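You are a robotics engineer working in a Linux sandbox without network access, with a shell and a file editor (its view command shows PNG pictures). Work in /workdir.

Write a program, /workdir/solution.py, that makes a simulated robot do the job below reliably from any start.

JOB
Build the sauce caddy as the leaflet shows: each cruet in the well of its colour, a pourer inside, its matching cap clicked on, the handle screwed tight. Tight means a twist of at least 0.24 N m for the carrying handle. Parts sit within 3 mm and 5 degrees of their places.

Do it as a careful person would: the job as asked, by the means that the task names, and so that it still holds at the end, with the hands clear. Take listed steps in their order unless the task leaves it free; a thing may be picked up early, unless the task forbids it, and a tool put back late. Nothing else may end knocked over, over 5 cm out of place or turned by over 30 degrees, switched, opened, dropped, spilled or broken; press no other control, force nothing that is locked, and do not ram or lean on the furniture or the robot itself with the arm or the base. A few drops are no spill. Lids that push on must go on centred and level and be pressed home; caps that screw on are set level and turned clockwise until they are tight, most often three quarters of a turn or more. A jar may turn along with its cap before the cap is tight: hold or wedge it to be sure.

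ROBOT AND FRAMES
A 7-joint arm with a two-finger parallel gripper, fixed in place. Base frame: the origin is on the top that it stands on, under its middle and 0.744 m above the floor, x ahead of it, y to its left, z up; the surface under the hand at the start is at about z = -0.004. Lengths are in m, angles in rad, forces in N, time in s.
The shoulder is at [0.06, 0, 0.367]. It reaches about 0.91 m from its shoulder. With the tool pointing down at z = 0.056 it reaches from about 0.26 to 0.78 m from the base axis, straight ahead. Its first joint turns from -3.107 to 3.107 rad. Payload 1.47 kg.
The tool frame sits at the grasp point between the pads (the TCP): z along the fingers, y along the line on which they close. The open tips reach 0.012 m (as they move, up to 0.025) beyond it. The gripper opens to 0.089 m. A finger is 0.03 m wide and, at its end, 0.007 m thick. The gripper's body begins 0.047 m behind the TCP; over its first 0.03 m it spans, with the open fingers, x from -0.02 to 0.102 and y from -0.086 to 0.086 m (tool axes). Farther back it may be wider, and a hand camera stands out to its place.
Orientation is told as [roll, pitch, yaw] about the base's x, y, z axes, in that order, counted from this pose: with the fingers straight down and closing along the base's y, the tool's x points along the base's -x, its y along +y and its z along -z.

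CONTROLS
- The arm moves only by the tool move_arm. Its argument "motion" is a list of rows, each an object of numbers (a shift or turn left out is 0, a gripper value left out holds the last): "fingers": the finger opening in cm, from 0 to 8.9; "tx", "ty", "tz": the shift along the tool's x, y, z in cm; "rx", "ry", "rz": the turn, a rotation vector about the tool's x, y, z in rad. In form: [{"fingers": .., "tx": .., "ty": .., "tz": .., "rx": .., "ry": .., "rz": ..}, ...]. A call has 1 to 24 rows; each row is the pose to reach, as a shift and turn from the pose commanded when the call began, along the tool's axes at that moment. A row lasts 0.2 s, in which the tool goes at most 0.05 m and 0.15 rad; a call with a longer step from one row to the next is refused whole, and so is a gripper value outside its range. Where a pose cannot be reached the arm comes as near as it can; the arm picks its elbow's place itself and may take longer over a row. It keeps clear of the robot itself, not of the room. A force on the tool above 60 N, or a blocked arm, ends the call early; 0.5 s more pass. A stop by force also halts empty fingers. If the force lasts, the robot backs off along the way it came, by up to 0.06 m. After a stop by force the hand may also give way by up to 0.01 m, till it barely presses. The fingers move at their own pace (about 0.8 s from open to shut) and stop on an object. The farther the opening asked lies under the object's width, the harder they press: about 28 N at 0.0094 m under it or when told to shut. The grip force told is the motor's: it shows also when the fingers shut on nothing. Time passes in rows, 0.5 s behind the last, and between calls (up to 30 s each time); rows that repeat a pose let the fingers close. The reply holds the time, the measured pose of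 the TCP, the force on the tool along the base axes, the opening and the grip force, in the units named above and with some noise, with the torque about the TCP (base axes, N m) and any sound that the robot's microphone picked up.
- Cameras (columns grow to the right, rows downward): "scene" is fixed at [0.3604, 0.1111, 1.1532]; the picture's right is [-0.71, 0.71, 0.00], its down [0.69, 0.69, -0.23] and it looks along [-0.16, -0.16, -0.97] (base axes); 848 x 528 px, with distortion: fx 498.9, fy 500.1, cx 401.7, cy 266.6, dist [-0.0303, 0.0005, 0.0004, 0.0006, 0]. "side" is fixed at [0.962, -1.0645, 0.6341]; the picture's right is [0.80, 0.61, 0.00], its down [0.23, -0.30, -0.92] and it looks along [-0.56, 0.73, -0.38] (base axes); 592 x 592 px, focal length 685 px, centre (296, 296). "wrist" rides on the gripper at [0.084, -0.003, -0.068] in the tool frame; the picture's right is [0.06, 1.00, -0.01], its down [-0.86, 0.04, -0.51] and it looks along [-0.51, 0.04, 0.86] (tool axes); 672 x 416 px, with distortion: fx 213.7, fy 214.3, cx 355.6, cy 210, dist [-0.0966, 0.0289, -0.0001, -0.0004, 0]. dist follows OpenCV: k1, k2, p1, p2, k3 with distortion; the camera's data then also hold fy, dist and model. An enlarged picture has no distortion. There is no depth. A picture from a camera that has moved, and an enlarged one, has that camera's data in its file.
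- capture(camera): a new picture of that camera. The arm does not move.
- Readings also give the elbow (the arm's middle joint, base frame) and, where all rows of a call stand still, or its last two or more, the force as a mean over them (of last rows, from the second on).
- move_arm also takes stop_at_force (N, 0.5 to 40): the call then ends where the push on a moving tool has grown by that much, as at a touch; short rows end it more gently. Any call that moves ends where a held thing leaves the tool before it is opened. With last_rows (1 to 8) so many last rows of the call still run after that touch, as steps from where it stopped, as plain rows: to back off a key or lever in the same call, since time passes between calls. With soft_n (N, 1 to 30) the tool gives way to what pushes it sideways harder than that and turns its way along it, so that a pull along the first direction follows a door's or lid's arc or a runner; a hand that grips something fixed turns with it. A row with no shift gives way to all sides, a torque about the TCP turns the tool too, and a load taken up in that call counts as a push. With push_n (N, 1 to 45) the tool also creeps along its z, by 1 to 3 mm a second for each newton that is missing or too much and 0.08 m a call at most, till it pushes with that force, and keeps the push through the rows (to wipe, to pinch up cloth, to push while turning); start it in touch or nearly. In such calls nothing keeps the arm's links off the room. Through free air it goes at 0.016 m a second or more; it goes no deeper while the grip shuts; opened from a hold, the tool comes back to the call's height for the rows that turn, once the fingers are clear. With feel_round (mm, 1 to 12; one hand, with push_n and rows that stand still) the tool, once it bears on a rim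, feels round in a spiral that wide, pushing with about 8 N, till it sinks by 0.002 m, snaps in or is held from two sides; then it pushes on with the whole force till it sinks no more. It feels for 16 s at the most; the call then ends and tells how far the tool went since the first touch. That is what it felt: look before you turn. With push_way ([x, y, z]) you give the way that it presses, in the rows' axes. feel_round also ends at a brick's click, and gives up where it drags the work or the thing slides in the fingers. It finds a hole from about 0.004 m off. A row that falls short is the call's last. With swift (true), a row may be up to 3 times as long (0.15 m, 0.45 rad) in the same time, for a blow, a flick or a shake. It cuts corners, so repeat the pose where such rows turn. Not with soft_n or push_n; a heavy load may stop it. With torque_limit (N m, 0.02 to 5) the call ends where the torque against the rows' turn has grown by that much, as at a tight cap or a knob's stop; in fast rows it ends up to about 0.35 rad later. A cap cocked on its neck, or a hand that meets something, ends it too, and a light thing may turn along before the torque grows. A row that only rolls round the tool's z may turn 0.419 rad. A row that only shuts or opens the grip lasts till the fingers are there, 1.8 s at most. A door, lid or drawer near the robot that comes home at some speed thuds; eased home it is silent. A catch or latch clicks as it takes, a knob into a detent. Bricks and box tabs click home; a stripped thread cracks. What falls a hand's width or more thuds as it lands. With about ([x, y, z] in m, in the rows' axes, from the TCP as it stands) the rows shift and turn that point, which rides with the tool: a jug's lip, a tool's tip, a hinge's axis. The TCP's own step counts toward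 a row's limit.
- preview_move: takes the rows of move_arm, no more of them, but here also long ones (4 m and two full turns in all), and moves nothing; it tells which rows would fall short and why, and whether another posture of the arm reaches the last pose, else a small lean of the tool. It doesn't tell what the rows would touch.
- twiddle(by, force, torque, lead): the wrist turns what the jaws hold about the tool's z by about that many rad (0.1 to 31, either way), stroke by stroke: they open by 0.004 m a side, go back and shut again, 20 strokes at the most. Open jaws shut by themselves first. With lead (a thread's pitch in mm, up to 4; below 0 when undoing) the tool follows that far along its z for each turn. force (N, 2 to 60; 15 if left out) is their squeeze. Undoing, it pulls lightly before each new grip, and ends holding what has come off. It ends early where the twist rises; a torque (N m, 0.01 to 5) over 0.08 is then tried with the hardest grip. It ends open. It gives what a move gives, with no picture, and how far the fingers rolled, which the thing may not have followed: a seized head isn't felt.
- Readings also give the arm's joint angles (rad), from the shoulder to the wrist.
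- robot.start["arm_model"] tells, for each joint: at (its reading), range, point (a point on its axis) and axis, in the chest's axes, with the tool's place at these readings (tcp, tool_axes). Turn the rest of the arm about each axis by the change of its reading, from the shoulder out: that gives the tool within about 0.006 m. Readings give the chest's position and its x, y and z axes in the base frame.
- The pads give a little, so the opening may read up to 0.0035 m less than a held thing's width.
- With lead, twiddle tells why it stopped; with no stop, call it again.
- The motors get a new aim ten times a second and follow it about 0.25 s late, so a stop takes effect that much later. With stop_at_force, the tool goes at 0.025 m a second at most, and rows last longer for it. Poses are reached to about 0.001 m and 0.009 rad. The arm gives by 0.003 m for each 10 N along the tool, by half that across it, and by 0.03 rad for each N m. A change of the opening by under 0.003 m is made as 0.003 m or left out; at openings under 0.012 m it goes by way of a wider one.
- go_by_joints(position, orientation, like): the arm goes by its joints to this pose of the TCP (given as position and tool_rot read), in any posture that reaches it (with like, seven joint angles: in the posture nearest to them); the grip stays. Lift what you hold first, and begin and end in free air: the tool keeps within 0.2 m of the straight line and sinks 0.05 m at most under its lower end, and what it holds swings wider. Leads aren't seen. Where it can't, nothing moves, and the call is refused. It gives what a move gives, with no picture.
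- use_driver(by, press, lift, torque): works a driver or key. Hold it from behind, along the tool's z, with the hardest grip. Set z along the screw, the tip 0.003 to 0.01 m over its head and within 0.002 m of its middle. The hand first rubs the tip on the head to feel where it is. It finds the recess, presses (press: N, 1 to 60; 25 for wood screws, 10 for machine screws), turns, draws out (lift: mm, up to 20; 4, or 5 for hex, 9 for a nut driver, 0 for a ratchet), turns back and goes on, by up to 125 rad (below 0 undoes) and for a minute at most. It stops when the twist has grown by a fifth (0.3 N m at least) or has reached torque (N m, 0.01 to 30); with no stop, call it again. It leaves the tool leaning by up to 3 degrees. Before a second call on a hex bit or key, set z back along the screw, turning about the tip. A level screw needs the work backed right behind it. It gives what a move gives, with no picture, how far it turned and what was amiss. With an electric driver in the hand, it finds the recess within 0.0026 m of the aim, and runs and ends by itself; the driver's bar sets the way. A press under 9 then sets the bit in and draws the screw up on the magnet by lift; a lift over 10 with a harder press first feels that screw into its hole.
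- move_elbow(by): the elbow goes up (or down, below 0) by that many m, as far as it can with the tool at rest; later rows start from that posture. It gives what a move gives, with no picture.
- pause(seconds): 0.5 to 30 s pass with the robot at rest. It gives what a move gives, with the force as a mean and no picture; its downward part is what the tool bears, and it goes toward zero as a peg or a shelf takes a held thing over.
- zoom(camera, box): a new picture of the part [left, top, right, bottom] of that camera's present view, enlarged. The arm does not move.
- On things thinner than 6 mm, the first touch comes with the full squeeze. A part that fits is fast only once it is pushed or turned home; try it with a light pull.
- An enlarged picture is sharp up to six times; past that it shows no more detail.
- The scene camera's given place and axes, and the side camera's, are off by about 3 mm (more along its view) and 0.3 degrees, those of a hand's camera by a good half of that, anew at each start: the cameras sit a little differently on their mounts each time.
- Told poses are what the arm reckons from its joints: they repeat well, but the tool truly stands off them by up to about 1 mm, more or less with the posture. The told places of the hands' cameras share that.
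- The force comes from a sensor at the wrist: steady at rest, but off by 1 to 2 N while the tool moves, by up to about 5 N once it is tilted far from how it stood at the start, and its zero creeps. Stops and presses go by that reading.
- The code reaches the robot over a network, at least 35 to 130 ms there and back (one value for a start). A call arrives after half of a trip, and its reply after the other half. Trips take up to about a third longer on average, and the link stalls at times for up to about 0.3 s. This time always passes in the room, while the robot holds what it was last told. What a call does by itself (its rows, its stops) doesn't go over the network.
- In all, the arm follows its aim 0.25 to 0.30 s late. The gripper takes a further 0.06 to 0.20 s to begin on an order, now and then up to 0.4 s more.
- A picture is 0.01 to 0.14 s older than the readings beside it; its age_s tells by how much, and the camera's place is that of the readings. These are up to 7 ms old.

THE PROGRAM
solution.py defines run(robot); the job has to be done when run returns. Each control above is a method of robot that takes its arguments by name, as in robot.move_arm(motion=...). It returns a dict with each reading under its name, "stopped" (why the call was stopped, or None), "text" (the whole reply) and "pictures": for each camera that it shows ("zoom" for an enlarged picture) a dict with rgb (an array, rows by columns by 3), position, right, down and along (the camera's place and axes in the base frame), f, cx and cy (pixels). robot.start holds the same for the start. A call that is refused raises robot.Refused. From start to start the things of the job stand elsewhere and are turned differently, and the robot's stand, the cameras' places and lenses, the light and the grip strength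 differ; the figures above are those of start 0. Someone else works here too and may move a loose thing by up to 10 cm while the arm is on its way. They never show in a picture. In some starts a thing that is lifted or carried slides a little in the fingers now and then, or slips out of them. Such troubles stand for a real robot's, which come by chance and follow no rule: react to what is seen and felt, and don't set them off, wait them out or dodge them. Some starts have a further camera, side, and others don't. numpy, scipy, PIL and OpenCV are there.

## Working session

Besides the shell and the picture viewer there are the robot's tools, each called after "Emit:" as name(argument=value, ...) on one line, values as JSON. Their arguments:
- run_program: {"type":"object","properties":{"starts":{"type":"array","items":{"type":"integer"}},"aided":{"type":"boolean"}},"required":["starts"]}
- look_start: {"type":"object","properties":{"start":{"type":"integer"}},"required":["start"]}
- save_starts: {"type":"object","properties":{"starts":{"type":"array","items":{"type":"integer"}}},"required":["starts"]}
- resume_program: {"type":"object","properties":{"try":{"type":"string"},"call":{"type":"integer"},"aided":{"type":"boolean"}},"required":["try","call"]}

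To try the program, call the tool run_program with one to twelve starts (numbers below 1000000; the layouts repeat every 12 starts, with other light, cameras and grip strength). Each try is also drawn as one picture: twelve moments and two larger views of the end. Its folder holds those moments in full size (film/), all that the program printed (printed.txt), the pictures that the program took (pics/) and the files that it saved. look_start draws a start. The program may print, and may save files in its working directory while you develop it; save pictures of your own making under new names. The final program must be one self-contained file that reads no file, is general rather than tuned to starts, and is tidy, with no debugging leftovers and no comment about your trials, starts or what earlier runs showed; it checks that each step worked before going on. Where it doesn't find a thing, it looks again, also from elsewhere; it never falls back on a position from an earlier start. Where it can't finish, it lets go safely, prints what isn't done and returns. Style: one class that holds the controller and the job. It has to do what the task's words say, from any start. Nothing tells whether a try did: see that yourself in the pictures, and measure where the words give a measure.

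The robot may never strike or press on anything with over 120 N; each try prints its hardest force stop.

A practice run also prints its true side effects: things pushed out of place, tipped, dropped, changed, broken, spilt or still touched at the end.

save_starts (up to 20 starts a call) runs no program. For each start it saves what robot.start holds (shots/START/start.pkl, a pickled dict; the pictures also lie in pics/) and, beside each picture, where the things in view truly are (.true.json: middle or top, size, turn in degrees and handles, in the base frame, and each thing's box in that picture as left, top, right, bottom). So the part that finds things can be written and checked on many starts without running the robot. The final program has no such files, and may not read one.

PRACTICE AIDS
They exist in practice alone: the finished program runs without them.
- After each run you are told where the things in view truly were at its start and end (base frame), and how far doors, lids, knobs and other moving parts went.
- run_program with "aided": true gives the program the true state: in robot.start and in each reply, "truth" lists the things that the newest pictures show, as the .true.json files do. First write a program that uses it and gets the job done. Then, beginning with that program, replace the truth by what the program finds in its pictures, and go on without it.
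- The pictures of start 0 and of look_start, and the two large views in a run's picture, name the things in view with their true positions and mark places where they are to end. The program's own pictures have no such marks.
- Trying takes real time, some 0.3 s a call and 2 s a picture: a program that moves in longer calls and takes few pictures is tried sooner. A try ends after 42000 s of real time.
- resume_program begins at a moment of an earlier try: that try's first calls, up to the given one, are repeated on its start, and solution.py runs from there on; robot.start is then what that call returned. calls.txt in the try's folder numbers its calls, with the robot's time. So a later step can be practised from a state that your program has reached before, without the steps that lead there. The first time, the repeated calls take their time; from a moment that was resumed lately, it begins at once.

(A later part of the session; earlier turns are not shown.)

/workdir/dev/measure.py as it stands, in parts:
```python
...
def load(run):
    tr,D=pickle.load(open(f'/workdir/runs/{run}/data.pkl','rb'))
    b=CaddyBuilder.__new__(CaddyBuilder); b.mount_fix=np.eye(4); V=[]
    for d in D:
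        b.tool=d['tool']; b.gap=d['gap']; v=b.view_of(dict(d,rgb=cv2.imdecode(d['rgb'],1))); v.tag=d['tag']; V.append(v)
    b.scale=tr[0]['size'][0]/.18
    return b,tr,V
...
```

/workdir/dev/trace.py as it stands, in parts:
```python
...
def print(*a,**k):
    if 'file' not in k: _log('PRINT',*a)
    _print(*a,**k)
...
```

```bash
cd /workdir && cat src/50_job.py; cat dev/trace.py
```

```text
    # ------------------------------------------------------------------ keeping track of parts

    def width(self, kind):
        return HANDLING[kind].width * self.scale * 1e-3

    def look_at(self, part):
        return self.look(self.middle(part), 0.22 if part is self.base else HANDLING[part.kind].span)

    def note_pose(self, part, pose):
        """Takes over a measured pose; what sits on the base goes with it."""
        part.pose, part.lost = pose, False
        for rider in self.parts:
            if rider.seat is not None:
                rider.pose = self.base.pose @ rider.seat

    def confirm(self, part, search=0.012):
        """Measures a part where it should be; if it isn't there, it counts as lost."""
        view, starts = self.look_at(part), [part.pose]
        if part is self.base:
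            level = self.raised(part.pose, self.table - part.pose[2, 3])
            starts = [level @ self.frame(turn=turn * UP) for turn in (0, 0.12, -0.12, 0.24, -0.24)]
        seen = max((self.fit(view, self.posed(part, start), search, rise=0.001, others=self.others(part),
                             tilt=0.02 * (abs(start[2, 2]) < 0.999)) for start in starts), key=lambda fit: fit.score)
        if seen.score < PLAIN[part.kind] - 0.1:
            part.lost = True
            raise InterruptedError(f"the {part.kind} is not where it was")
        self.note_pose(part, seen.pose)

    @staticmethod
    def posed(part, pose):
        return SimpleNamespace(**{**vars(part), "pose": pose})

    def others(self, part):
        return [other for other in self.parts if other is not part and not other.lost]

    def is_same(self, part, seen):
        """Whether a sighting can be the part: plain enough, on a free spot and of its colour."""
        beside = [other for other in self.others(part) if other.seat is None and other is not self.held]
        if seen.score < PLAIN[part.kind] or any(self.overlap(seen, other) for other in beside):
            return False
        if part.kind not in ("cruet", "cap"):
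            return True
        paint = np.nanmedian([self.paint(fit.match.view, fit) for fit in seen.fits], axis=0)
        return part is min((other for other in self.parts if other.kind == part.kind),
                           key=lambda other: np.linalg.norm(other.paint - paint))

    def turned_by_colours(self, seen):
        """The pose of a sighted base that has each well's colour where it was on the base before."""
        paints = [np.nanmedian([self.paint(fit.match.view, fit, well) for fit in seen.fits], axis=0)
                  for well in range(5)]
        fifths = np.argmin([np.nansum((np.roll(paints, -k, axis=0) - self.base.paint) ** 2) for k in range(5)])
        return seen.pose @ self.frame(turn=fifths * FIFTH * UP)

    def search(self, part):
        """Looks for a lost part, first round its last place and then all over the table."""
        around, views = self.middle(part), []
        around[2] = self.table + 0.02
        outer = self.roomy_places[np.argsort(self.bearing(self.roomy_places.T))[[0, -1]]]
        for place, radius in [(self.roomy_place(around), 0.17)] + [(place, 0.7) for place in outer]:
            for twist in np.array([2.4, 0.8, -0.8, -2.4]) * (np.sign(self.stance(self.tool)[3]) or 1):
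                self.travel(self.tool_pose([*place, 0.25 if radius < 0.2 else LOOKOUT_HEIGHT], twist),
                            None if self.held else WIDEST)
                views += [self.look(around, 0.3)] if radius < 0.2 else self.look_wide()
            for seen in self.sightings(views, part.kind, RESTS[part.kind], around, radius, 6, self.others(part)):
                if self.is_same(part, seen):
                    self.note_pose(part, self.turned_by_colours(seen) if part is self.base else seen.pose)
                    return
        raise RuntimeError(f"the {part.kind} was lost and not found again")

    # ------------------------------------------------------------------ picking up

    def grips(self, part):
        """Tool poses in which the fingers can close on a part, grouped by how it then sits in the hand."""
        spec, unit, axis = HANDLING[part.kind], self.scale * 1e-3, part.pose[:3, 2]
        point, lowest = self.apply(part.pose, spec.grip * unit * UP), self.surface(part)[:, 2].min() + 0.0025
        if axis[2] > 0.9:
            lowest = part.pose[2, 3] + spec.tips * unit
            leans = (0,) if part.kind == "guard" else (0, 0.2, -0.2, 0.4, -0.4, 0.6)
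            ways = [(TWISTS, lean, 0.009 * np.clip(2 * lean, -1, 1)) for lean in leans]
        elif axis[2] < -0.9:
            point = self.middle(part)
            ways = [(TWISTS, 0.95, 0.007), (TWISTS, -0.45, -0.002)]
        else:
            twist = self.bearing(point) - np.arctan2(axis[1], axis[0])
            ways = [([self.wrap(twist + turn)], lean, aside) for turn, aside in ((0, 0.004), (np.pi, -0.004))
                    for lean in (-0.45, -0.35, -0.2, -0.1, 0, 0.2, 0.45, 0.8)]
        groups = []
        for twists, lean, aside in ways:
            depth = min(0.014, (point[2] - lowest - 0.015 * abs(np.sin(lean)) + aside * np.sin(lean)) / np.cos(lean))
            pad = self.frame((aside, 0, depth - self.tip_reach(self.width(part.kind))))
            if depth > 0.002:
                groups.append([self.tool_pose(point, twist, lean) @ pad for twist in twists])
        return groups

    def onward_cost(self, part, grip, seat):
        """What it takes to get a part from a grip to its seat, if need be by way of the table."""
        return min(self.seatings(part, grip, seat)[1].min(), DETOUR + 8 * self.setting_lean(part, grip)[1]
                   + 2 * abs(self.upright_lean(grip)))

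    def pickings(self, part, resting, seat):
        """The tool poses that grip a part in a resting pose, and what each costs until it is in its seat."""
        groups, costs = self.grips(self.posed(part, resting)), []
        for poses in groups:
            costs.append(self.awkwardness(poses, self.width(part.kind) + 0.018, part, self.backed))
            if np.isfinite(costs[-1].min()):
                costs[-1] += self.onward_cost(part, np.linalg.inv(poses[0]) @ resting, seat)
        return sum(groups, []), np.concatenate(costs)

    def pick(self, part, seat):
        """Takes a part up in a grip that suits its seat, looking at it twice on the way."""
        opening = self.width(part.kind) + 0.018
        poses, cost = self.pickings(part, part.pose, seat)
        best = self.best_pose(poses, cost, self.backed, 0.1)
        if best is None:
            raise RuntimeError(f"the {part.kind} is out of reach")
        to_tool = np.linalg.inv(poses[best])
        hand = np.linalg.inv(part.pose) @ poses[best]
        clear = self.tip_reach(opening) - self.apply(to_tool, self.surface(part))[:, 2].min()
        self.travel(self.backed(poses[best], 0.1), opening)
        self.confirm(part)
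        self.go(self.backed(part.pose @ hand, clear + 0.015), 0.02, opening, stop_at_force=8)
        self.confirm(part, 0.004)
        self.go(part.pose @ hand, 0.01, stop_at_force=8)
        self.grasp(part)
        self.held, self.grip = part, np.linalg.inv(self.tool) @ part.pose
        self.grip[1, 3] = 0
        self.go(self.raised(self.tool, 0.02), 0.01)
        self.go(self.backed(self.tool, 0.08), 0.03)
        self.check_grip(self.look_at(part))

    def grasp(self, part):
        width = self.width(part.kind)
        self.set_fingers(width - 0.01)
        if abs(self.gap + 0.001 - width) > 0.005:
            self.set_fingers(max(self.gap, width) + 0.015)
            raise InterruptedError(f"the fingers missed the {part.kind}")

    def check_grip(self, view):
        """Measures how the part sits between the fingers, where it may have slid or swung."""
        part = self.held
        pad = self.apply(self.grip, HANDLING[part.kind].grip * self.scale * 1e-3 * UP)
        swung = [self.frame(pad, (0, swing, 0)) @ self.frame(-pad) @ self.grip for swing in np.arange(-0.3, 0.31, 0.03)]
        trials = np.vstack([self.raised(self.tool, -slide) @ swung for slide in np.arange(-0.002, 0.016, 0.0007)])
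        seen = max((self.fit(view, part, 0.002, rise=0.002, tilt=0.03, trials=start, level=0.0005)
                    for start in (part.pose[None], trials)), key=lambda fit: fit.score)
        if seen.score > PLAIN[part.kind]:
            part.pose, self.grip = seen.pose, np.linalg.inv(self.tool) @ seen.pose

    def let_go(self, spare):
        self.held = None
        self.ease_off()
        self.set_fingers(self.gap + spare)

    # ------------------------------------------------------------------ putting down

    @staticmethod
    def upright_lean(grip):
        """The tool's lean at which a part in this grip is upright."""
        return np.arctan2(grip[0, 2], -grip[2, 2])

    def holding_at(self, grip, foot, twist, lean=None):
        """The tool pose that has a gripped part's foot at a point; without a lean the part is upright."""
        pose = self.tool_pose(foot, twist, self.upright_lean(grip) if lean is None else lean)
        return self.frame(foot - (pose @ grip)[:3, 3]) @ pose

    def setting_lean(self, part, grip):
        """The lean at which to set a part on the table, and the tilt at which it will rest: 0 if it can stand."""
        slack = 0.0 if part.kind in ("handle", "guard") else 0.28
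        upright, tilt = self.upright_lean(grip), 0.0
        if not -0.45 - slack < upright < 1.25 + slack / 2:
            tilt = np.radians(min((tilt for tilt, _ in RESTS[part.kind] if tilt), default=0))
        level = upright - np.sign(upright) * tilt
        return np.clip(np.clip(level, -0.35, 0.8), level - slack, level + slack), tilt

    def set_down(self, seat=None):
        """Sets the held part on a free piece of the table, from where it can be taken in a grip that suits a seat."""
        part = self.held
        lean, tilt = self.setting_lean(part, self.grip)
        spots = np.column_stack([self.roomy_places, np.full(len(self.roomy_places), self.table)])
        room = np.linalg.norm(self.obstacles(part)[:, :2] - spots[:, None, :2], axis=2).min(1)
        room *= self.seen_free(spots[:, None] + (CORNERS - 0.5) * [0.03, 0.03, 0]).mean(1)
        options = [(spot, twist) for spot in spots[np.argsort(-room)[:5 if tilt else 8]]
                   for twist in TWISTS[::6 if tilt else 2]]

        def touching(spot, twist):
            pose = self.holding_at(self.grip, spot, twist, lean)
            points = self.surface(self.posed(part, pose @ self.grip))
            return self.frame(spot - [*points[:, :2].mean(0), points[:, 2].min()]) @ pose

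        def settled(pose):
            place = self.middle(self.posed(part, pose)) if tilt else pose[:3, 3]
            return self.resting(part.kind, place, np.arctan2(-pose[0, 1], pose[1, 1]) if not tilt else
                                np.arctan2(pose[1, 2], pose[0, 2]), tilt)

        poses = [touching(*option) for option in options]
        cost = self.awkwardness(poses, self.gap + 0.025, part, self.raised)
        if tilt and seat is not None:
            cost += [min(50, self.pickings(part, settled(pose @ self.grip), seat)[1].min()) for pose in poses]
        best = self.best_pose(poses, cost, self.raised, 0.06)
        if best is None:
            raise RuntimeError(f"there is no room to set the {part.kind} down")
        self.travel(self.raised(poses[best], 0.06))
        self.check_grip(self.look_at(part))
        self.go(self.raised(touching(*options[best]), 0.015), 0.02, stop_at_force=6)
        self.move(self.raised(self.tool, -0.022), 0.002, stop_at_force=4)
        self.let_go(0.025)
        part.pose = settled(part.pose)
        self.go(self.raised(self.backed(self.tool, 0.04), 0.05), 0.02)

    def seat_of(self, kind, colour):
        """Where a part belongs, in the frame of the caddy's base."""
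        return self.frame(np.array([*self.wells.get(colour, (0, 0)), HANDLING[kind].seat]) * self.scale * 1e-3)

    def guard_skew(self, pose):
        turn = self.base.pose[:3, :3].T @ pose[:3, :3]
        return self.wrap(np.arctan2(turn[1, 0], turn[0, 0]), FIFTH)

    def seatings(self, part, grip, seat):
        """The tool poses that have a gripped part in its seat, and what speaks against each."""
        foot, twists = (self.base.pose @ seat)[:3, 3], TWISTS
        if part.kind == "guard":
            twists = self.guard_skew(self.holding_at(grip, foot, 0) @ grip) + FIFTH * np.arange(-2, 3)
        poses = [self.holding_at(grip, foot, twist) for twist in twists]
        if not -0.55 < self.upright_lean(grip) < (1.3 if part.kind == "handle" else 0.75):
            return poses, np.full(len(poses), np.inf)
        return poses, self.awkwardness(poses, self.width(part.kind) + 0.012, part, self.raised)

    def aim(self, seat):
        """Measures the caddy and the grip from just over a seat, and gives the tool pose that seats the part."""
        part = self.held
        self.confirm(self.base)
        foot = (self.base.pose @ seat)[:3, 3]
        twist = self.stance(self.frame(foot - self.tool[:3, 3]) @ self.tool)[3]
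        below = [other for other in self.parts if other.kind in ("cruet", "pourer") and other.seat is not None
                 and np.linalg.norm((other.seat - seat)[:2, 3]) < 0.005]
        view = self.look((self.middle(part) + foot) / 2, 0.1) if below else self.look_at(part)
        self.check_grip(view)
        if below:
            seen = self.fit(view, max(below, key=lambda other: other.seat[2, 3]), 0.002, others=self.parts)
            if seen.score > PLAIN[seen.kind]:
                foot[:2] = seen.pose[:2, 3]
        if part.kind == "guard":
            twist += self.guard_skew(self.holding_at(self.grip, foot, twist) @ self.grip)
        return self.holding_at(self.grip, foot, twist)

    def insert(self, seat, may_detour):
        """Lowers the held part into its seat and tells whether it did; from a poor grip it only sets it down."""
        part, unit = self.held, self.scale * 1e-3
        spec = HANDLING[part.kind]
        hover = max(spec.entry + 25, 120 - spec.seat) * unit
        poses, cost = self.seatings(part, self.grip, seat)
        cost += [0.05 * abs(self.stance(pose) - self.stance(self.tool))[3] for pose in poses]
        best = self.best_pose(poses, np.where(may_detour & (cost > DETOUR + 2), np.inf, cost), self.raised, hover)
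        if best is None:
            self.set_down(seat)
            return False
        self.travel(self.raised(poses[best], hover))
        pose = self.aim(seat)
        self.go(self.raised(pose, hover - 0.008), 0.01)
        self.go(self.raised(pose, (spec.entry + 4) * unit), 0.02, stop_at_force=6)
        for force in (5, 8):
            self.move(self.raised(pose, -0.008), 0.003, stop_at_force=force)
            self.log("SHORT", part.kind, (self.tool - pose)[:3, 3] * 1e3)
            if self.tool[2, 3] - pose[2, 3] < -0.0065:
                raise InterruptedError(f"the {part.kind} met no seat")
            if self.tool[2, 3] - pose[2, 3] < min(spec.guided, 9) * unit:
                return True
        if self.tool[2, 3] - pose[2, 3] > spec.guided * unit:
            self.follow([self.tool] * 3, push_n=10, feel_round=4, push_way=(-self.tool[2, :3]).tolist())
            self.log("FELT", part.kind, (self.tool - pose)[:3, 3] * 1e3)
        if self.tool[2, 3] - pose[2, 3] > spec.guided * unit and not self.snapped:
            raise InterruptedError(f"the {part.kind} did not go in")
        return True

    def check_seated(self, part, seat, proud=0.0):
        """Makes sure by eye that a part sits in its seat, or at most proud (m) over it."""
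        self.confirm(self.base)
        part.pose = self.base.pose @ seat @ self.frame(turn=(part.kind == "guard") * self.guard_skew(part.pose) * UP)
        trials = np.array([self.raised(part.pose, by) for by in np.arange(-0.002, 0.012 + proud, 0.0007)])
        view = self.look_at(part)
        seen = max((self.fit(view, part, 0.0015, rise=0.002, tilt=0.02, level=0.001, others=self.parts, trials=start)
                    for start in (part.pose[None], None, trials)), key=lambda fit: fit.score)
        self.log("SEATED", part.kind, seen.score, (seen.pose - part.pose)[:3, 3] * 1e3, np.arccos(seen.pose[2, 2]))
        if seen.score < PLAIN[part.kind] - 0.15:
            part.lost = True
            raise InterruptedError(f"the {part.kind} is not in its seat")
        if seen.pose[2, 3] - part.pose[2, 3] > proud + 0.004 or seen.pose[2, 2] < np.cos(0.12):
            part.pose = seen.pose
            raise InterruptedError(f"the {part.kind} sits proud or askew")
        part.seat = seat

    # ------------------------------------------------------------------ fastening

    def screw_tight(self, handle):
        """Turns the handle down its post, stroke by stroke, until it is tight."""
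        unit, opening = self.scale * 1e-3, self.width("handle") + 0.02
        height = (HANDLING["handle"].tips + 4) * unit + self.tip_reach(self.width("handle"))
        self.travel(self.tool_pose(handle.pose[:3, 3] + (height + 0.05) * UP, WOUND_BACK), opening)
        self.confirm(self.base)
        pushes = itertools.cycle((9, 20, 3))
        for _ in range(14):
            self.go(self.tool_pose(handle.pose[:3, 3] + height * UP, self.stance(self.tool)[3]), 0.01, stop_at_force=8)
            self.grasp(handle)
            if not self.roll(STROKE, 0.06, push_n=3, torque_limit=0.1) and self.tighten(next(pushes)):
                break
            self.let_go(0.02)
            self.roll(FACET * round((WOUND_BACK - self.joints[6]) / FACET))
        else:
            raise RuntimeError("the handle did not get tight")
        self.let_go(0.02)
        self.go(self.raised(self.tool, 0.06), 0.02)

    def tighten(self, push):
        """Pins the caddy to the table by its handle, turns on slowly and tells whether the twist came up."""
        twists = [0.0, 0.0]
        while len(twists) < 30 and self.joints[6] < 3.0:
            self.press(push)
            self.roll(0.025)
            twists.append(self.reply["moment"][2])
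            if np.median(twists[-3:]) > 1.5 * TIGHT:
                return True
            if len(twists) > 10 and max(twists[-3:]) < 0.08:
                break
        return sum(twist > 1.2 * TIGHT for twist in twists) >= 4

    def click_on(self, top):
        """Presses on a cap's top with the shut fingertips."""
        twist, lean = self.stance(self.tool)[3:]
        pose = self.tool_pose(top, twist, lean) @ self.frame((np.clip(0.1 * lean, -0.012, 0.012), 0, -self.tip_reach(0)))
        self.go(self.raised(self.tool, 0.04), 0.02)
        self.set_fingers(0.0)
        self.go(self.raised(pose, 0.012), 0.02)
        self.move(self.raised(pose, -0.008), 0.003, stop_at_force=4)
        self.press(50)
        self.ease_off()

    # ------------------------------------------------------------------ the job

    def install(self, kind, colour):
        """Does one step of the leaflet; after an upset it backs off, looks for what is lost and tries again."""
        seat = self.seat_of(kind, colour)
        part = min((part for part in self.parts if part.kind == kind and part.seat is None
                    and part.colour in (None, colour)),
                   key=lambda part: np.linalg.norm((part.pose - self.base.pose)[:2, 3]))
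        self.tried, self.snapped = [], False
        for attempt in range(10):
            try:
                for other in self.parts:
                    if other.lost:
                        self.search(other)
                if part.seat is None and not self.put_in(part, seat, attempt < 3):
                    continue
                if kind == "handle":
                    self.keep_posture()
                    self.screw_tight(part)
                return
            except InterruptedError as upset:
                print(f"Trying again: {upset}.")
                self.back_off()
        raise RuntimeError(f"the {kind} could not be put in")

    def put_in(self, part, seat, may_detour):
        """Brings a part to its seat and tells whether it got there, rather than only to a better spot."""
        if not self.held:
            self.keep_posture()
            self.pick(part, seat)
        if not self.insert(seat, may_detour):
            return False
        put = part.pose
        if part.kind == "cap":
            self.press(46)
        self.let_go(0.012)
        part.pose = put
        if part.kind == "cap" and not self.snapped:
            self.click_on(self.apply(put, self.length("cap") * UP))
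        if self.stance(self.tool)[4] > 0.8:
            self.go(self.backed(self.tool, 0.04), 0.02)
        self.go(self.raised(self.tool, max(0.06, self.table + 0.16 - self.tool[2, 3])), 0.02)
        self.check_seated(part, seat, 0.007 * (part.kind == "handle"))
        if part.kind == "cap" and not self.snapped:
            part.seat = None
            raise InterruptedError("the cap did not click")
        return True

    def back_off(self):
        """Lifts the hand clear of the work."""
        try:
            self.move(self.raised(self.tool, np.clip(self.table + 0.24 - self.tool[2, 3], 0, 0.07)), 0.02)
        except InterruptedError as upset:
            print(f"While backing off, {upset}.")

    def give_up(self):
        """Leaves what the hand holds on the table, or else on whatever is under it."""
        try:
            if self.held:
                self.back_off()
                self.set_down()
        except (RuntimeError, InterruptedError, self.robot.Refused):
            if self.held:
                self.held = None
                self.move(self.raised(self.tool, self.table + 0.03 - self.tool[2, 3]), 0.01, stop_at_force=4)
                self.let_go(0.02)

    def build(self):
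        to_do = list(STEPS)
        try:
            self.get_ready()
            self.measure_base()
            self.find_parts()
            while to_do:
                self.install(*to_do[0])
                to_do.pop(0)
            print("The caddy is built.")
        except (RuntimeError, self.robot.Refused) as trouble:
            self.give_up()
            print(f"Stopped: {trouble}. Not done:", ", ".join(f"{colour or 'the'} {kind}" for kind, colour in to_do))
        self.back_off()


def run(robot):
    CaddyBuilder(robot).build()


# ---- dev tracing
import time as _time, pickle as _pickle, traceback as _tb
_LOG=open('log.txt','w'); _D=[0]; _N=[0,0]; _VIEWS=[]
def _f(x):
    if isinstance(x,SimpleNamespace):
        if hasattr(x,'kind'): return '%s/%s@%s'%(x.kind,getattr(x,'colour',''),np.round(x.pose[:3,3]*1e3,1).tolist())+('' if x.pose[2,2]>.999 else ' ax%s'%np.round(x.pose[:3,2],2).tolist())
        return 'view%s'%getattr(x,'n','')
    if isinstance(x,np.ndarray) and x.shape==(4,4): return 'P%s'%np.round(_B[0].stance(x),3).tolist()
    if isinstance(x,(np.ndarray,float,np.floating)): return str(np.round(x,4).tolist()) if np.size(x)<8 else 'arr'
    if isinstance(x,(list,tuple)): return '[%d]'%len(x) if len(x)>7 else '['+' '.join(map(_f,x))+']'
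    if callable(x): return x.__name__
    return str(x).replace('\n',' | ')
def _log(*a): print('%6.1f #%d '%(_B[0].reply['time_s'],_N[0])+' '*_D[0]+' '.join(map(_f,a)),file=_LOG,flush=True)
CaddyBuilder.log=lambda s,*a:_log(*a)
_B=[None]
def _wrap(name,enter):
    fn=getattr(CaddyBuilder,name,None)
    if fn is None: return
    def g(s,*a,**k):
        if enter: _log('>',name,*a)
        _D[0]+=1
        try: r=fn(s,*a,**k)
        finally: _D[0]-=1
        if r is not None or not enter: _log('<',name,r)
        return r
    setattr(CaddyBuilder,name,g)
for _n in 'install pick insert search stand_up set_down find_base measure_base find_parts screw_tight tighten click_on back_off unwind recover take_out nudge give_up feel_in'.split(): _wrap(_n,True)
for _n in 'sort_out is_seated height_over_seat final_check'.split(): _wrap(_n,False)
_Q=[0]; _BEST=[]
def _quiet(name):
    fn=getattr(CaddyBuilder,name)
    def g(s,*a,**k):
        _Q[0]+=1
        try: r=fn(s,*a,**k)
        finally: _Q[0]-=1
        if name=='sightings': _log('sightings',a[1],' '.join('%.2f%s%s'%(p.score,np.round(s.middle(p)[:2]*1e3).astype(int).tolist(),'' if p.pose[2,2]>.9 else 't%d'%np.degrees(np.arccos(p.pose[2,2]))) for p in r[:8]))
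        return r
    setattr(CaddyBuilder,name,g)
_quiet('sightings'); _quiet('find_base')
_fit=CaddyBuilder.fit
def _fit2(s,view,part,*a,**k):
    r=_fit(s,view,part,*a,**k)
    _BEST.append((view,r)); del _BEST[:-8]
    if not _Q[0]:
        _log('fit',view,part.kind,'held' if part is s.held else '','%.2f shown %.2f'%(r.score,r.shown),'d',np.round((r.pose-part.pose)[:3,3]*1e3,1),'rot',np.round(cv2.Rodrigues(r.pose[:3,:3]@part.pose[:3,:3].T)[0].ravel(),3))
        _VIEWS[view.n]['fits'].append((part.kind,part.pose.copy(),r.pose.copy(),r.score))
    return r
CaddyBuilder.fit=_fit2
_vo=CaddyBuilder.view_of
def _vo2(s,p):
    _B[0]=s; v=_vo(s,p); v.n=len(_VIEWS)
    _VIEWS.append(dict(p,rgb=cv2.imencode('.jpg',p['rgb'],[1,97,cv2.IMWRITE_JPEG_SAMPLING_FACTOR,cv2.IMWRITE_JPEG_SAMPLING_FACTOR_444])[1],tool=s.tool,gap=s.gap,call=_N[0],fits=[],fix=s.mount_fix,scale=s.scale,table=s.table,parts=[(q.kind,getattr(q,'colour',None),q.pose.copy(),q is s.held,getattr(q,'seat',None)) for q in s.parts]))
    return v
CaddyBuilder.view_of=_vo2
_KEYS={'stopped','text','time_s','position','tool_rot','contact_force','moment','grip_width','finger_force','joint angles','elbow','chest position','chest axes','pictures','truth','mean force',"joints allow a turn about the tool's z of"}
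class _Robot:
    def __init__(s,r): s.r=r; s.start=r.start; s.Refused=r.Refused; s.seen={}
    def __getattr__(s,name):
        def g(**k):
            _N[0]+=1
            r=getattr(s.r,name)(**k)
            opts={a:b for a,b in k.items() if a not in('motion','box','camera')}
            extra=[l for l in r['text'].split('\n') if l.split(':')[0] not in _KEYS]
            if name=='preview_move':
                if 'fall short: row' in r['text']: _log('preview',r['text'][r['text'].find('('):][:130])
            elif name!='zoom':
                b=_B[0]; T=b.frame(r['position'],Rotation.from_euler('xyz',r['tool_rot']).as_rotvec())@FINGERS_DOWN
                _log('.',name if name!='move_arm' else 'm%d'%len(k['motion']),opts if opts and name!='go_by_joints' else '',T,'g%.1f'%(r['grip_width']*1e3),'F',np.round(r['contact_force'],1),'Mz %.2f q '%r['moment'][2]+' '.join('%.1f'%q for q in r['joint angles'])+' ;','STOP' if r['stopped'] else '',re.sub('; the commanded pose now lies[^|]*| on the tool changed by as much as was asked','',' | '.join(extra))[:500])
            return r
        return g
_inst=CaddyBuilder.install; _SN={}
def _light(x,drop): return SimpleNamespace(**{k:v for k,v in vars(x).items() if k not in drop})
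def _inst2(s,*a):
    d={k:v for k,v in vars(s).items() if k not in('robot','base','overviews','reply')}
    d['parts']=[_light(p,('fits','match')) for p in s.parts]; d['first_view']=_light(s.first_view,('rgb','slopes','field'))
    _SN[_N[0]]=_pickle.dumps((a,d)); _SN['ov']=[_light(v,('rgb','slopes','field')) for v in s.overviews]
    return _inst(s,*a)
CaddyBuilder.install=_inst2
_print=print
def print(*a,**k):
    if 'file' not in k: _log('PRINT',*a)
    _print(*a,**k)
_bp=CaddyBuilder.best_pose
def _bp2(s,poses,cost,*a):
    r=_bp(s,poses,cost,*a); _log('POSE',None if r is None else poses[r],'cost',np.min(cost),None if r is None else cost[r]); return r
CaddyBuilder.best_pose=_bp2
_cf=CaddyBuilder.confirm
def _cf2(s,part,*a):
    old=part.pose.copy(); _Q[0]+=1; _BEST.clear()
    try: _cf(s,part,*a)
    finally:
        _Q[0]-=1
        if _BEST:
            v,r=max(_BEST,key=lambda e:e[1].score); _VIEWS[v.n]['fits'].append((part.kind,old,r.pose.copy(),r.score))
            _log('confirm',v,part.kind,'%.2f shown %.2f'%(r.score,r.shown),'d',np.round((r.pose-old)[:3,3]*1e3,1),'yaw %.3f'%cv2.Rodrigues(r.pose[:3,:3]@old[:3,:3].T)[0].ravel()[2])
CaddyBuilder.confirm=_cf2
_run=run
def run(robot):
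    t=_time.time(); c=_time.process_time()
    try: _run(_Robot(robot))
    except Exception: _log('CRASH',_tb.format_exc()); print(_tb.format_exc()[-120:])
    _log('END real %.0f cpu %.0f'%(_time.time()-t,_time.process_time()-c))
    _pickle.dump(_SN,open('states.pkl','wb'))
    _pickle.dump(_VIEWS,open('views.pkl','wb'))
```

```bash
cd /workdir && for s in 124 125 129 130; do echo "== $s"; ls runs/015_start$s; tail -n 6 runs/015_start$s/log.txt | cut -c1-250; cat runs/015_start$s/printed.txt | tail -n 5; tail -n 3 runs/015_start$s/calls.txt | cut -c1-200; done; free -m; cat dev/st.sh dev/lg.sh dev/up.sh
```

```text
== 124
calls.txt
film
film.png
log.txt
pics
printed.txt
solution.py
  70.0 #42  . m9  P[0.359, -0.023, 0.351, -2.401, -0.007] g88.8 F [-0.4, -0.6, 0.5] Mz -0.01 q 2.2 0.8 -2.5 2.5 0.5 1.4 -2.9 ;  hardest press of base, trunk or arm so far: 62 N | stops so far: 1
 102.7 #45  . m19  P[0.36, -0.023, 0.35, 0.001, -0.003] g88.8 F [0.1, -0.2, 0.0] Mz -0.01 q 2.1 0.8 -2.4 2.5 0.5 1.4 -0.5 ;  hardest press of base, trunk or arm so far: 62 N | stops so far: 1
 107.4 #48  . m19  P[0.359, -0.023, 0.35, 2.402, 0.004] g88.8 F [-0.3, 0.1, 0.1] Mz -0.01 q 2.2 0.8 -2.4 2.5 0.5 1.4 1.9 ;  hardest press of base, trunk or arm so far: 62 N | stops so far: 1
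 112.0 #51  . m13  P[0.029, -0.3, 0.35, 2.401, -0.005] g88.8 F [-0.1, 0.0, 0.5] Mz -0.01 q 0.9 0.7 -2.7 2.5 0.3 1.3 2.1 ;  hardest press of base, trunk or arm so far: 62 N | stops so far: 1
 115.7 #54  . m19  P[0.029, -0.298, 0.35, -0.0, 0.004] g88.8 F [-0.3, -0.1, 0.4] Mz -0.01 q 0.9 0.7 -2.7 2.5 0.3 1.3 -0.3 ;  hardest press of base, trunk or arm so far: 62 N | stops so far: 1
 120.4 #57  . m19  P[0.028, -0.298, 0.35, -2.406, -0.003] g88.8 F [-0.6, 0.1, -0.1] Mz 0.00 q 1.0 0.7 -2.8 2.5 0.2 1.3 -2.6 ;  hardest press of base, trunk or arm so far: 62 N | stops so far: 1
57 125.1 s move_arm
58 125.2 s zoom
59 125.3 s zoom
== 125
calls.txt
film
film.png
log.txt
pics
printed.txt
solution.py
  67.3 #41  < sort_out [cruet]
  67.3 #42  . m9  P[0.359, -0.03, 0.35, -2.4, -0.002] g88.7 F [-0.1, 0.0, 0.0] Mz 0.00 q 2.2 0.8 -2.5 2.5 0.5 1.4 -2.9 ;  
 100.0 #45  . m19  P[0.358, -0.029, 0.351, 0.003, -0.003] g88.7 F [-0.4, 0.1, -0.1] Mz -0.01 q 2.1 0.8 -2.4 2.5 0.5 1.4 -0.5 ;  
 104.7 #48  . m19  P[0.359, -0.03, 0.35, 2.401, 0.004] g88.7 F [-0.1, 0.1, 0.0] Mz 0.00 q 2.1 0.8 -2.5 2.5 0.5 1.4 1.9 ;  
 109.3 #51  . m13  P[0.022, -0.298, 0.35, 2.399, -0.002] g88.7 F [-0.1, 0.1, 0.0] Mz 0.00 q 0.9 0.7 -2.7 2.5 0.3 1.3 2.1 ;  
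 113.0 #54  . m19  P[0.022, -0.298, 0.349, 0.002, 0.004] g88.7 F [-0.2, 0.1, 0.0] Mz 0.00 q 0.9 0.7 -2.7 2.5 0.3 1.3 -0.3 ;  
54 117.6 s move_arm
55 117.7 s zoom
56 119.2 s zoom
== 129
calls.txt
film
film.png
log.txt
pics
printed.txt
solution.py
 546.7 #314   . m1  P[0.312, 0.124, 0.155, 0.851, -0.002] g55.7 F [0.0, -0.3, 0.7] Mz 0.00 q -1.5 1.0 1.8 2.8 -1.2 1.1 1.7 ;  
 547.9 #315   . m10  P[0.311, 0.123, 0.154, -3.086, -0.007] g55.7 F [0.0, -0.4, 0.3] Mz -0.02 q -1.4 1.4 1.7 2.8 -1.4 1.5 -2.2 ;  
 550.5 #316   . m1 {'stop_at_force': 8} P[0.31, 0.123, 0.156, -3.079, 0.0] g55.7 F [0.3, -0.3, 0.5] Mz 0.00 q -1.4 1.4 1.7 2.8 -1.4 1.5 -2.1 ;  
 551.3 #317   . m1  P[0.31, 0.123, 0.156, -3.081, 0.0] g34.9 F [0.5, -0.6, 0.6] Mz -0.01 q -1.4 1.4 1.7 2.8 -1.4 1.5 -2.1 ;  
 552.7 #318   . m24 {'push_n': 3, 'torque_limit': 0.1} P[0.31, 0.124, 0.155, -1.645, -0.002] g34.9 F [-1.9, -1.3, 4.3] Mz 0.00 q -1.4 1.2 1.7 2.8 -1.3 1.3 -0.7 ;  
 558.1 #319   . m24 {'push_n': 3, 'torque_limit': 0.1} P[0.31, 0.122, 0.155, -0.23, 0.001] g34.9 F [-4.0, 0.7, 7.2] Mz 0.02 q -1.5 1.0 1.8 2.8 -1.2 1.1 0.6 ;  
Trying again: the handle slipped out of the fingers.
318 558.1 s move_arm
319 563.5 s move_arm
320 570.5 s move_arm
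== 130
calls.txt
film
film.png
log.txt
pics
printed.txt
solution.py
  49.9 #28  . m5  P[0.422, -0.17, 0.35, -1.565, 0.0] g88.8 F [-0.1, 0.0, -0.4] Mz 0.00 q 0.7 -0.5 -1.0 2.2 -0.4 1.2 -1.2 ;  
  52.0 #31  . m24  P[0.421, -0.172, 0.35, 1.443, 0.002] g88.8 F [0.1, 0.2, -0.2] Mz 0.00 q 0.1 -0.3 -0.5 2.2 -0.2 1.2 1.6 ;  
  57.5 #32  . m1  P[0.421, -0.171, 0.35, 1.571, 0.002] g88.8 F [0.3, 0.1, -0.1] Mz 0.01 q 0.1 -0.3 -0.5 2.2 -0.2 1.2 1.7 ;  
  58.3 #35  . m5  P[0.458, 0.042, 0.351, 1.569, -0.002] g88.8 F [0.3, 0.2, 0.1] Mz 0.00 q 0.4 -0.3 -0.3 2.2 -0.1 1.2 1.6 ;  
  60.9 #38  . m24  P[0.458, 0.043, 0.35, -1.447, 0.0] g88.8 F [0.2, 0.1, 0.1] Mz 0.00 q 0.8 -0.3 -0.6 2.2 -0.2 1.2 -1.3 ;  
  66.4 #39  . m1  P[0.458, 0.043, 0.35, -1.565, 0.005] g88.8 F [0.3, 0.0, 0.0] Mz 0.00 q 0.8 -0.3 -0.6 2.2 -0.2 1.2 -1.4 ;  
39 68.0 s move_arm
40 68.0 s zoom
41 68.2 s zoom
               total        used        free      shared  buff/cache   available
Mem:            3983         352        3318          13         538        3631
Swap:              0           0           0
#!/bin/bash
# st.sh RUN : statistics of a batch
python3 - "$@" <<'P'
import sys,re,glob,numpy as np
S={}
for r in sys.argv[1:]:
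  for f in sorted(glob.glob(f'/workdir/runs/{r}*/log.txt')):
    n=f.split('/')[3].replace('start',''); t=open(f).read()
    def add(k,v,c): S.setdefault(k,[]).append((float(v),n+c))
    for c,k,s,z,a in re.findall(r'(#\d+) +SEATED (\w+) (\S+) \[\S+ \S+ (\S+)\] (\S+)',t): add(('seat score',k),s,c); add(('seat dz',k),z,c); add(('seat tilt',k),a,c)
    for c,w,k,z in re.findall(r'(#\d+) +(SHORT|FELT) (\w+) \[\S+ \S+ (\S+)\]',t): add((w,k),z,c)
    for c,k,s in re.findall(r'confirm view(\d+) (\w+) (\S+)',t):
        if float(s)>.22: add(('confirm',k),s,':'+c)
    H={}
    for c,k,s in re.findall(r'fit view(\d+) (\w+) held (\S+)',t): H[c,k]=max(H.get((c,k),0),float(s))
    for (c,k),s in H.items(): add(('held',k),s,':'+c)
    for c,s in re.findall(r'(#\d+) +POSE P.* (\S+)\n',t): add(('cost',''),s,c)
    for c,F in re.findall(r'(#\d+) .*, ([-\d.]+)\] Mz.*heard: snap',t): add(('snapF',''),F,c)
    for c,q in re.findall(r'(#\d+) .* q ([-\d. ]+) ;',t):
        q=list(map(float,q.split()))
        if 3<=int(n.split('_')[1])%12<=8: add(('elbow y (wall)',''),.3*np.sin(q[1])*np.sin(q[0]),c)
for k in sorted(S):
    v=sorted(S[k]); print(*k,len(v),'med %.2f'%v[len(v)//2][0],*(['min %.2f %s'%v[0]] if k[0] not in('seat tilt','cost','elbow y (wall)') else []),*(['max %.2f %s'%v[-1]] if k[0] not in('confirm','held','seat score') else []))
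P
#!/bin/bash
# lg.sh RUN from to
awk -v a=$2 -v b=$3 '{n=substr($2,2)+0; if(n>=a&&n<=b)print}' runs/${1/_/_start}/log.txt | sed 's/^ *[0-9.]* //; s/  */ /g; s/, / /g; s/ q [-0-9. ]*;/;/' | cut -c1-${4:-200}
#!/bin/bash
# up.sh RUN [before]: context of each upset
grep -B${2:-4} PRINT runs/${1/_/_start}/log.txt | sed 's/^ *[0-9.]* //; s/  */ /g; s/, / /g' | cut -c1-${3:-210}
```

```bash
cd /workdir && grep -v "fit view" runs/015_start124/log.txt | head -40 | sed 's/  */ /g; s/, / /g' | cut -c1-260
```

```text
 0.0 #1 . m24 P[0.356 -0.04 0.35 0.112 -0.002] g88.8 F [0.2 -0.2 -0.1] Mz -0.01 q -0.6 -0.7 0.4 2.5 0.2 1.3 -0.1 ; 
 5.5 #2 . m2 P[0.36 -0.0 0.35 -0.002 0.003] g88.8 F [-0.2 -0.2 0.1] Mz -0.01 q -0.5 -0.7 0.4 2.5 0.2 1.3 -0.2 ; 
 6.5 #2 > unwind 0.0
 6.5 #3 . go_by_joints P[0.36 0.0 0.35 0.003 0.002] g88.8 F [0.5 -0.3 0.0] Mz 0.00 q 0.0 -0.6 0.0 2.5 0.0 1.2 0.0 ; 
 7.9 #3 > measure_base
 7.9 #3 > find_base [0.36 0.0003 0.35]
 7.9 #4 . m1 P[0.359 0.0 0.35 0.002 -0.003] g88.8 F [0.5 -0.2 0.3] Mz 0.00 q -0.0 -0.6 0.0 2.5 0.0 1.2 0.0 ; 
 8.9 #6 < find_base base/@[303.6 -290.8 -8.1]
 8.9 #7 . m7 P[0.305 -0.292 0.317 -1.202 0.002] g88.8 F [0.3 0.3 0.3] Mz 0.01 q -0.2 -0.4 -0.7 2.4 -0.2 1.1 -1.0 ; 
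 25.0 #9 . m9 P[0.293 -0.336 0.189 -2.296 0.302] g88.8 F [0.4 0.4 0.3] Mz 0.00 q -0.1 0.3 -1.0 2.2 0.5 1.1 -2.8 ; 
 27.6 #11 . m10 P[0.304 -0.291 0.138 -0.997 0.002] g88.8 F [-0.2 0.0 0.4] Mz -0.01 q 0.4 0.3 -1.2 2.5 0.6 0.6 -1.5 ; 
 30.5 #13 . m9 P[0.336 -0.33 0.156 -0.0 -0.4] g88.8 F [0.0 -0.3 0.5] Mz -0.01 q 0.1 0.8 -1.1 1.9 0.7 1.3 -0.5 ; 
 33.1 #15 . m9 P[0.304 -0.291 0.197 1.0 -0.007] g88.8 F [0.2 -0.5 0.4] Mz 0.00 q 0.8 0.8 -1.7 2.5 1.0 1.1 0.3 ; 
 35.8 #17 . m10 P[0.333 -0.288 0.132 2.256 0.304] g88.8 F [-0.2 -0.3 0.5] Mz -0.02 q 0.6 1.2 -1.4 2.2 1.0 1.2 1.6 ; 
 38.7 #19 . m6 P[0.303 -0.291 0.318 1.497 -0.002] g88.8 F [0.3 0.1 -0.2] Mz -0.01 q 0.9 0.9 -2.0 2.3 0.8 1.4 0.8 ; 
 40.7 #20 > find_parts
 40.7 #21 . m5 P[0.118 -0.396 0.35 1.577 0.0] g88.8 F [0.2 0.1 0.0] Mz -0.02 q 0.3 0.7 -2.0 2.2 0.6 1.4 1.0 ; 
 44.5 #24 . m24 P[0.117 -0.396 0.35 -1.444 -0.002] g88.8 F [0.3 -0.2 0.0] Mz 0.00 q 0.9 0.3 -2.4 2.2 0.2 1.2 -1.6 ; 
 51.1 #25 . m1 P[0.118 -0.395 0.35 -1.575 -0.002] g88.8 F [0.1 -0.1 0.2] Mz 0.00 q 0.9 0.3 -2.4 2.2 0.2 1.2 -1.8 ; 
 51.9 #28 . m5 P[0.316 -0.308 0.351 -1.567 0.005] g88.8 F [-0.1 -0.1 0.1] Mz 0.00 q 1.2 0.4 -2.3 2.2 0.3 1.2 -1.9 ; 
 54.0 #31 . m24 P[0.315 -0.308 0.35 1.444 0.003] g88.8 F [-0.2 -0.2 0.2] Mz 0.00 q 0.7 1.0 -2.0 2.2 0.8 1.5 0.7 ; 
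 59.7 #32 . m1 P[0.316 -0.308 0.35 1.568 0.002] g88.8 F [0.1 -0.1 0.3] Mz -0.01 q 0.7 1.0 -2.0 2.2 0.8 1.6 0.9 ; 
 60.6 #35 . m5 P[0.428 -0.157 0.351 1.544 -0.002] g88.8 F [-0.2 -0.2 0.4] Mz 0.00 q 1.1 1.1 -2.0 2.1 0.9 1.6 0.8 ; STOP the upper arm leant on something up to 62 N | hardest press of base trunk or arm so far: 62 N | stops so far: 1 | stopped in row 5: the arm 
 63.4 #38 . m24 P[0.438 -0.13 0.35 -1.446 -0.002] g88.8 F [-0.2 0.1 0.2] Mz 0.00 q 1.6 0.5 -2.1 2.2 0.4 1.3 -1.8 ; hardest press of base trunk or arm so far: 62 N | stops so far: 1
 69.2 #39 . m1 P[0.439 -0.128 0.35 -1.568 0.0] g88.8 F [-0.4 0.1 0.2] Mz 0.00 q 1.7 0.5 -2.2 2.2 0.4 1.2 -1.9 ; hardest press of base trunk or arm so far: 62 N | stops so far: 1
 70.0 #41 sightings sleeve 0.72[90 -514] 0.41[147 -451] 0.41[285 -437] 0.39[233 -461] 0.39[158 -202] 0.32[365 -95] 0.30[780 -237] 0.23[513 -376]
 70.0 #41 sightings cruet 0.72[252 -434] 0.71[185 -56] 0.71[350 -130] 0.56[275 -18]
 70.0 #41 sightings guard 0.86[398 -597] 0.50[300 -294] 0.48[314 -287] 0.48[297 -302] 0.24[364 -375]
 70.0 #41 sightings handle 0.48[-29 -570]t87
 70.0 #41 sightings pourer 0.72[155 -204] 0.68[144 -453] 0.65[207 -559] 0.63[371 -475] 0.56[413 67] 0.36[662 -305] 0.35[343 -111] 0.33[225 -468]
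 70.0 #41 sightings cap 0.81[421 -342] 0.81[65 -426] 0.79[108 -366] 0.74[424 -64] 0.67[390 -411] 0.40[877 -97] 0.30[260 -444] 0.30[488 -381]
 70.0 #41 < sort_out [cruet]
 70.0 #42 . m9 P[0.359 -0.023 0.351 -2.401 -0.007] g88.8 F [-0.4 -0.6 0.5] Mz -0.01 q 2.2 0.8 -2.5 2.5 0.5 1.4 -2.9 ; hardest press of base trunk or arm so far: 62 N | stops so far: 1
 102.7 #45 . m19 P[0.36 -0.023 0.35 0.001 -0.003] g88.8 F [0.1 -0.2 0.0] Mz -0.01 q 2.1 0.8 -2.4 2.5 0.5 1.4 -0.5 ; hardest press of base trunk or arm so far: 62 N | stops so far: 1
 107.4 #48 . m19 P[0.359 -0.023 0.35 2.402 0.004] g88.8 F [-0.3 0.1 0.1] Mz -0.01 q 2.2 0.8 -2.4 2.5 0.5 1.4 1.9 ; hardest press of base trunk or arm so far: 62 N | stops so far: 1
 112.0 #51 . m13 P[0.029 -0.3 0.35 2.401 -0.005] g88.8 F [-0.1 0.0 0.5] Mz -0.01 q 0.9 0.7 -2.7 2.5 0.3 1.3 2.1 ; hardest press of base trunk or arm so far: 62 N | stops so far: 1
 115.7 #54 . m19 P[0.029 -0.298 0.35 -0.0 0.004] g88.8 F [-0.3 -0.1 0.4] Mz -0.01 q 0.9 0.7 -2.7 2.5 0.3 1.3 -0.3 ; hardest press of base trunk or arm so far: 62 N | stops so far: 1
 120.4 #57 . m19 P[0.028 -0.298 0.35 -2.406 -0.003] g88.8 F [-0.6 0.1 -0.1] Mz 0.00 q 1.0 0.7 -2.8 2.5 0.2 1.3 -2.6 ; hardest press of base trunk or arm so far: 62 N | stops so far: 1
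```

```bash
cd /workdir && for s in 123 127 131; do echo == $s; grep -n "leant on\|STOP.*blocked" runs/015_start$s/log.txt | sed 's/  */ /g; s/, / /g' | cut -c1-330 | head -12; done
```

```text
== 123
67: 91.8 #44 . m5 P[0.427 -0.141 0.351 1.571 0.004] g88.7 F [0.3 -0.2 0.2] Mz 0.00 q 1.3 0.9 -2.0 2.2 0.7 1.5 0.9 ; STOP the upper arm leant on something up to 79 N | hardest press of base trunk or arm so far: 79 N | stops so far: 1 | stopped in row 5: the arm was blocked (upper arm on something outside); the commanded pose is n
700: 850.9 #521 . m14 P[0.287 -0.206 0.351 2.373 -0.013] g88.7 F [-0.1 -0.9 -0.4] Mz 0.00 q 0.9 1.3 -2.3 2.4 0.9 1.8 1.5 ; STOP the upper arm leant on something up to 135 N | hardest press of base trunk or arm so far: 135 N | stops so far: 2 | stopped in row 10: the arm was blocked (upper arm on something outside); the commanded
706: 887.5 #524 . m3 P[0.291 -0.209 0.351 2.341 -0.014] g88.7 F [-0.1 -0.7 -0.5] Mz 0.02 q 0.9 1.3 -2.2 2.4 0.9 1.8 1.4 ; STOP the upper arm leant on something up to 65 N | hardest press of base trunk or arm so far: 135 N | stops so far: 3 | stopped in row 2: the arm was blocked (upper arm on something outside); the commanded po
712: 891.9 #527 . m3 P[0.297 -0.209 0.352 2.32 -0.017] g88.7 F [-0.3 -0.9 -0.6] Mz 0.01 q 0.9 1.3 -2.2 2.4 0.9 1.8 1.4 ; STOP the upper arm leant on something up to 73 N | hardest press of base trunk or arm so far: 135 N | stops so far: 4 | stopped in row 3: the arm was blocked (upper arm on something outside); the commanded pos
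718: 896.1 #530 . m3 P[0.304 -0.208 0.353 2.306 -0.021] g88.7 F [-0.2 -0.7 -0.4] Mz 0.02 q 1.0 1.3 -2.2 2.4 0.9 1.8 1.4 ; STOP the upper arm leant on something up to 80 N | hardest press of base trunk or arm so far: 135 N | stops so far: 5 | stopped in row 3: the arm was blocked (upper arm on something outside); the commanded po
724: 900.3 #533 . m3 P[0.308 -0.209 0.353 2.284 -0.023] g88.7 F [0.0 -0.4 -0.6] Mz 0.01 q 1.0 1.3 -2.2 2.4 0.9 1.8 1.4 ; STOP the upper arm leant on something up to 70 N | hardest press of base trunk or arm so far: 135 N | stops so far: 6 | stopped in row 2: the arm was blocked (upper arm on something outside); the commanded pos
730: 904.5 #536 . m3 P[0.312 -0.208 0.353 2.276 -0.028] g88.7 F [0.4 -1.1 -0.5] Mz 0.03 q 1.0 1.2 -2.2 2.4 0.9 1.8 1.4 ; STOP the upper arm leant on something up to 51 N | hardest press of base trunk or arm so far: 135 N | stops so far: 7 | stopped in row 3: the arm was blocked (upper arm on something outside); the commanded pos
736: 908.3 #539 . m2 P[0.314 -0.208 0.354 2.259 -0.028] g88.7 F [0.3 -1.0 -0.3] Mz 0.02 q 1.0 1.2 -2.2 2.4 0.9 1.8 1.4 ; STOP the upper arm leant on something up to 72 N | hardest press of base trunk or arm so far: 135 N | stops so far: 8 | stopped in row 2: the arm was blocked (upper arm on something outside); the commanded pos
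742: 912.5 #542 . m2 P[0.319 -0.194 0.355 2.289 -0.03] g88.7 F [-0.2 -1.0 -0.4] Mz 0.01 q 1.0 1.3 -2.2 2.4 0.9 1.8 1.4 ; STOP the upper arm leant on something up to 154 N | hardest press of base trunk or arm so far: 153 N | stops so far: 9 | stopped in row 2: the arm was blocked (upper arm on something outside); the commanded po
746: 915.0 #544 . m1 P[0.318 -0.196 0.355 2.288 -0.033] g88.7 F [0.2 -1.1 -0.8] Mz 0.01 q 1.0 1.3 -2.2 2.4 0.9 1.8 1.4 ; the upper arm leant on something up to 21 N | hardest press of base trunk or arm so far: 153 N | stops so far: 9
748: 915.8 #545 . m2 P[0.316 -0.207 0.355 2.261 -0.037] g88.7 F [0.0 -1.0 -0.6] Mz 0.03 q 1.0 1.2 -2.2 2.3 0.9 1.8 1.4 ; STOP the upper arm leant on something up to 57 N | hardest press of base trunk or arm so far: 153 N | stops so far: 10 | stopped in row 2: the arm was blocked (upper arm on something outside); the commanded po
== 127
69: 93.5 #46 . m5 P[0.424 -0.149 0.351 1.57 0.003] g88.7 F [0.0 0.1 0.0] Mz 0.00 q 1.3 0.8 -2.0 2.2 0.7 1.4 1.0 ; STOP the upper arm leant on something up to 32 N | hardest press of base trunk or arm so far: 32 N | stops so far: 1 | stopped in row 5: the arm was blocked (upper arm on something outside); the commanded pose is now
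== 131
647: 807.1 #508 . m16 P[0.301 0.178 0.352 2.4 -0.005] g88.4 F [0.3 -0.1 0.2] Mz -0.01 q -1.2 -1.7 0.8 2.4 1.0 2.2 1.2 ; STOP the forearm leant on something up to 57 N | hardest press of base trunk or arm so far: 57 N | stops so far: 1 | stopped in row 14: the arm was blocked; the commanded pose is now the measured one
648: 840.9 #509 . m3 P[0.302 0.178 0.352 2.405 -0.003] g88.4 F [0.2 0.1 -0.3] Mz -0.01 q -1.3 -1.8 0.7 2.4 1.1 2.3 1.2 ; the forearm leant on something up to 63 N | hardest press of base trunk or arm so far: 57 N | stops so far: 1
665: 881.6 #533 . m16 P[0.298 0.181 0.352 2.404 -0.0] g88.4 F [-4.6 2.1 1.2] Mz 0.01 q -1.2 -1.8 0.7 2.4 1.1 2.3 1.2 ; STOP the forearm leant on something up to 71 N | hardest press of base trunk or arm so far: 71 N | stops so far: 2 | stopped in row 14: the arm was blocked (forearm on something outside); the commanded pose is n
666: 915.8 #534 . m3 P[0.298 0.181 0.352 2.404 0.002] g88.4 F [0.2 -0.1 -0.1] Mz -0.02 q -1.2 -1.8 0.7 2.4 1.1 2.3 1.2 ; the forearm leant on something up to 10 N | hardest press of base trunk or arm so far: 71 N | stops so far: 2
669: 917.1 #535 . m1 P[0.298 0.181 0.352 2.404 0.0] g88.4 F [-0.1 -0.2 0.0] Mz -0.02 q -1.2 -1.7 0.8 2.4 1.1 2.3 1.2 ; the forearm leant on something up to 10 N | hardest press of base trunk or arm so far: 71 N | stops so far: 2
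```

```bash
cd /workdir; python3 - <<'P'
import pickle
s=pickle.load(open('shots/0/start.pkl','rb'))
print(s.keys()); print(s['arm_model'])
P
```

```text
dict_keys(['stopped', 'text', 'time_s', 'position', 'tool_rot', 'contact_force', 'moment', 'grip_width', 'finger_force', 'joint angles', 'elbow', 'chest position', 'chest axes', 'pictures', 'arm_model'])
{'at': [-0.95976, -0.37542, 0.07138, 2.58518, 0.03281, 0.93183, 2.22948], 'range': [[-3.05433, 3.05433], [-2.02458, 2.05949], [-3.05433, 3.05433], [-0.05236, 3.15905], [-3.05433, 3.05433], [-1.65806, 3.10669], [-3.05433, 3.05433]], 'point': [[0.06, 0.0, 0.0], [0.06, 0.0, 0.0], [-0.0017, 0.088, 0.2726], [0.0294, 0.0503, 0.2918], [0.2277, -0.2022, 0.1496], [0.2277, -0.2022, 0.1496], [0.2741, -0.2623, 0.0526]], 'axis': [[0.0, 0.0, 1.0], [0.819, 0.5737, 0.0], [-0.2104, 0.3004, 0.9303], [0.7789, 0.6266, -0.0261], [0.4907, -0.6349, -0.5967], [0.7913, 0.6115, 0.0001], [-0.0002, 0.0005, -1.0]], 'slides': [False, False, False, False, False, False, False], 'tcp': [0.2741, -0.2622, -0.0972], 'tool_axes': [[-1.0, 0.0008, 0.0002], [0.0008, 1.0, 0.0005], [-0.0002, 0.0005, -1.0]]}
```

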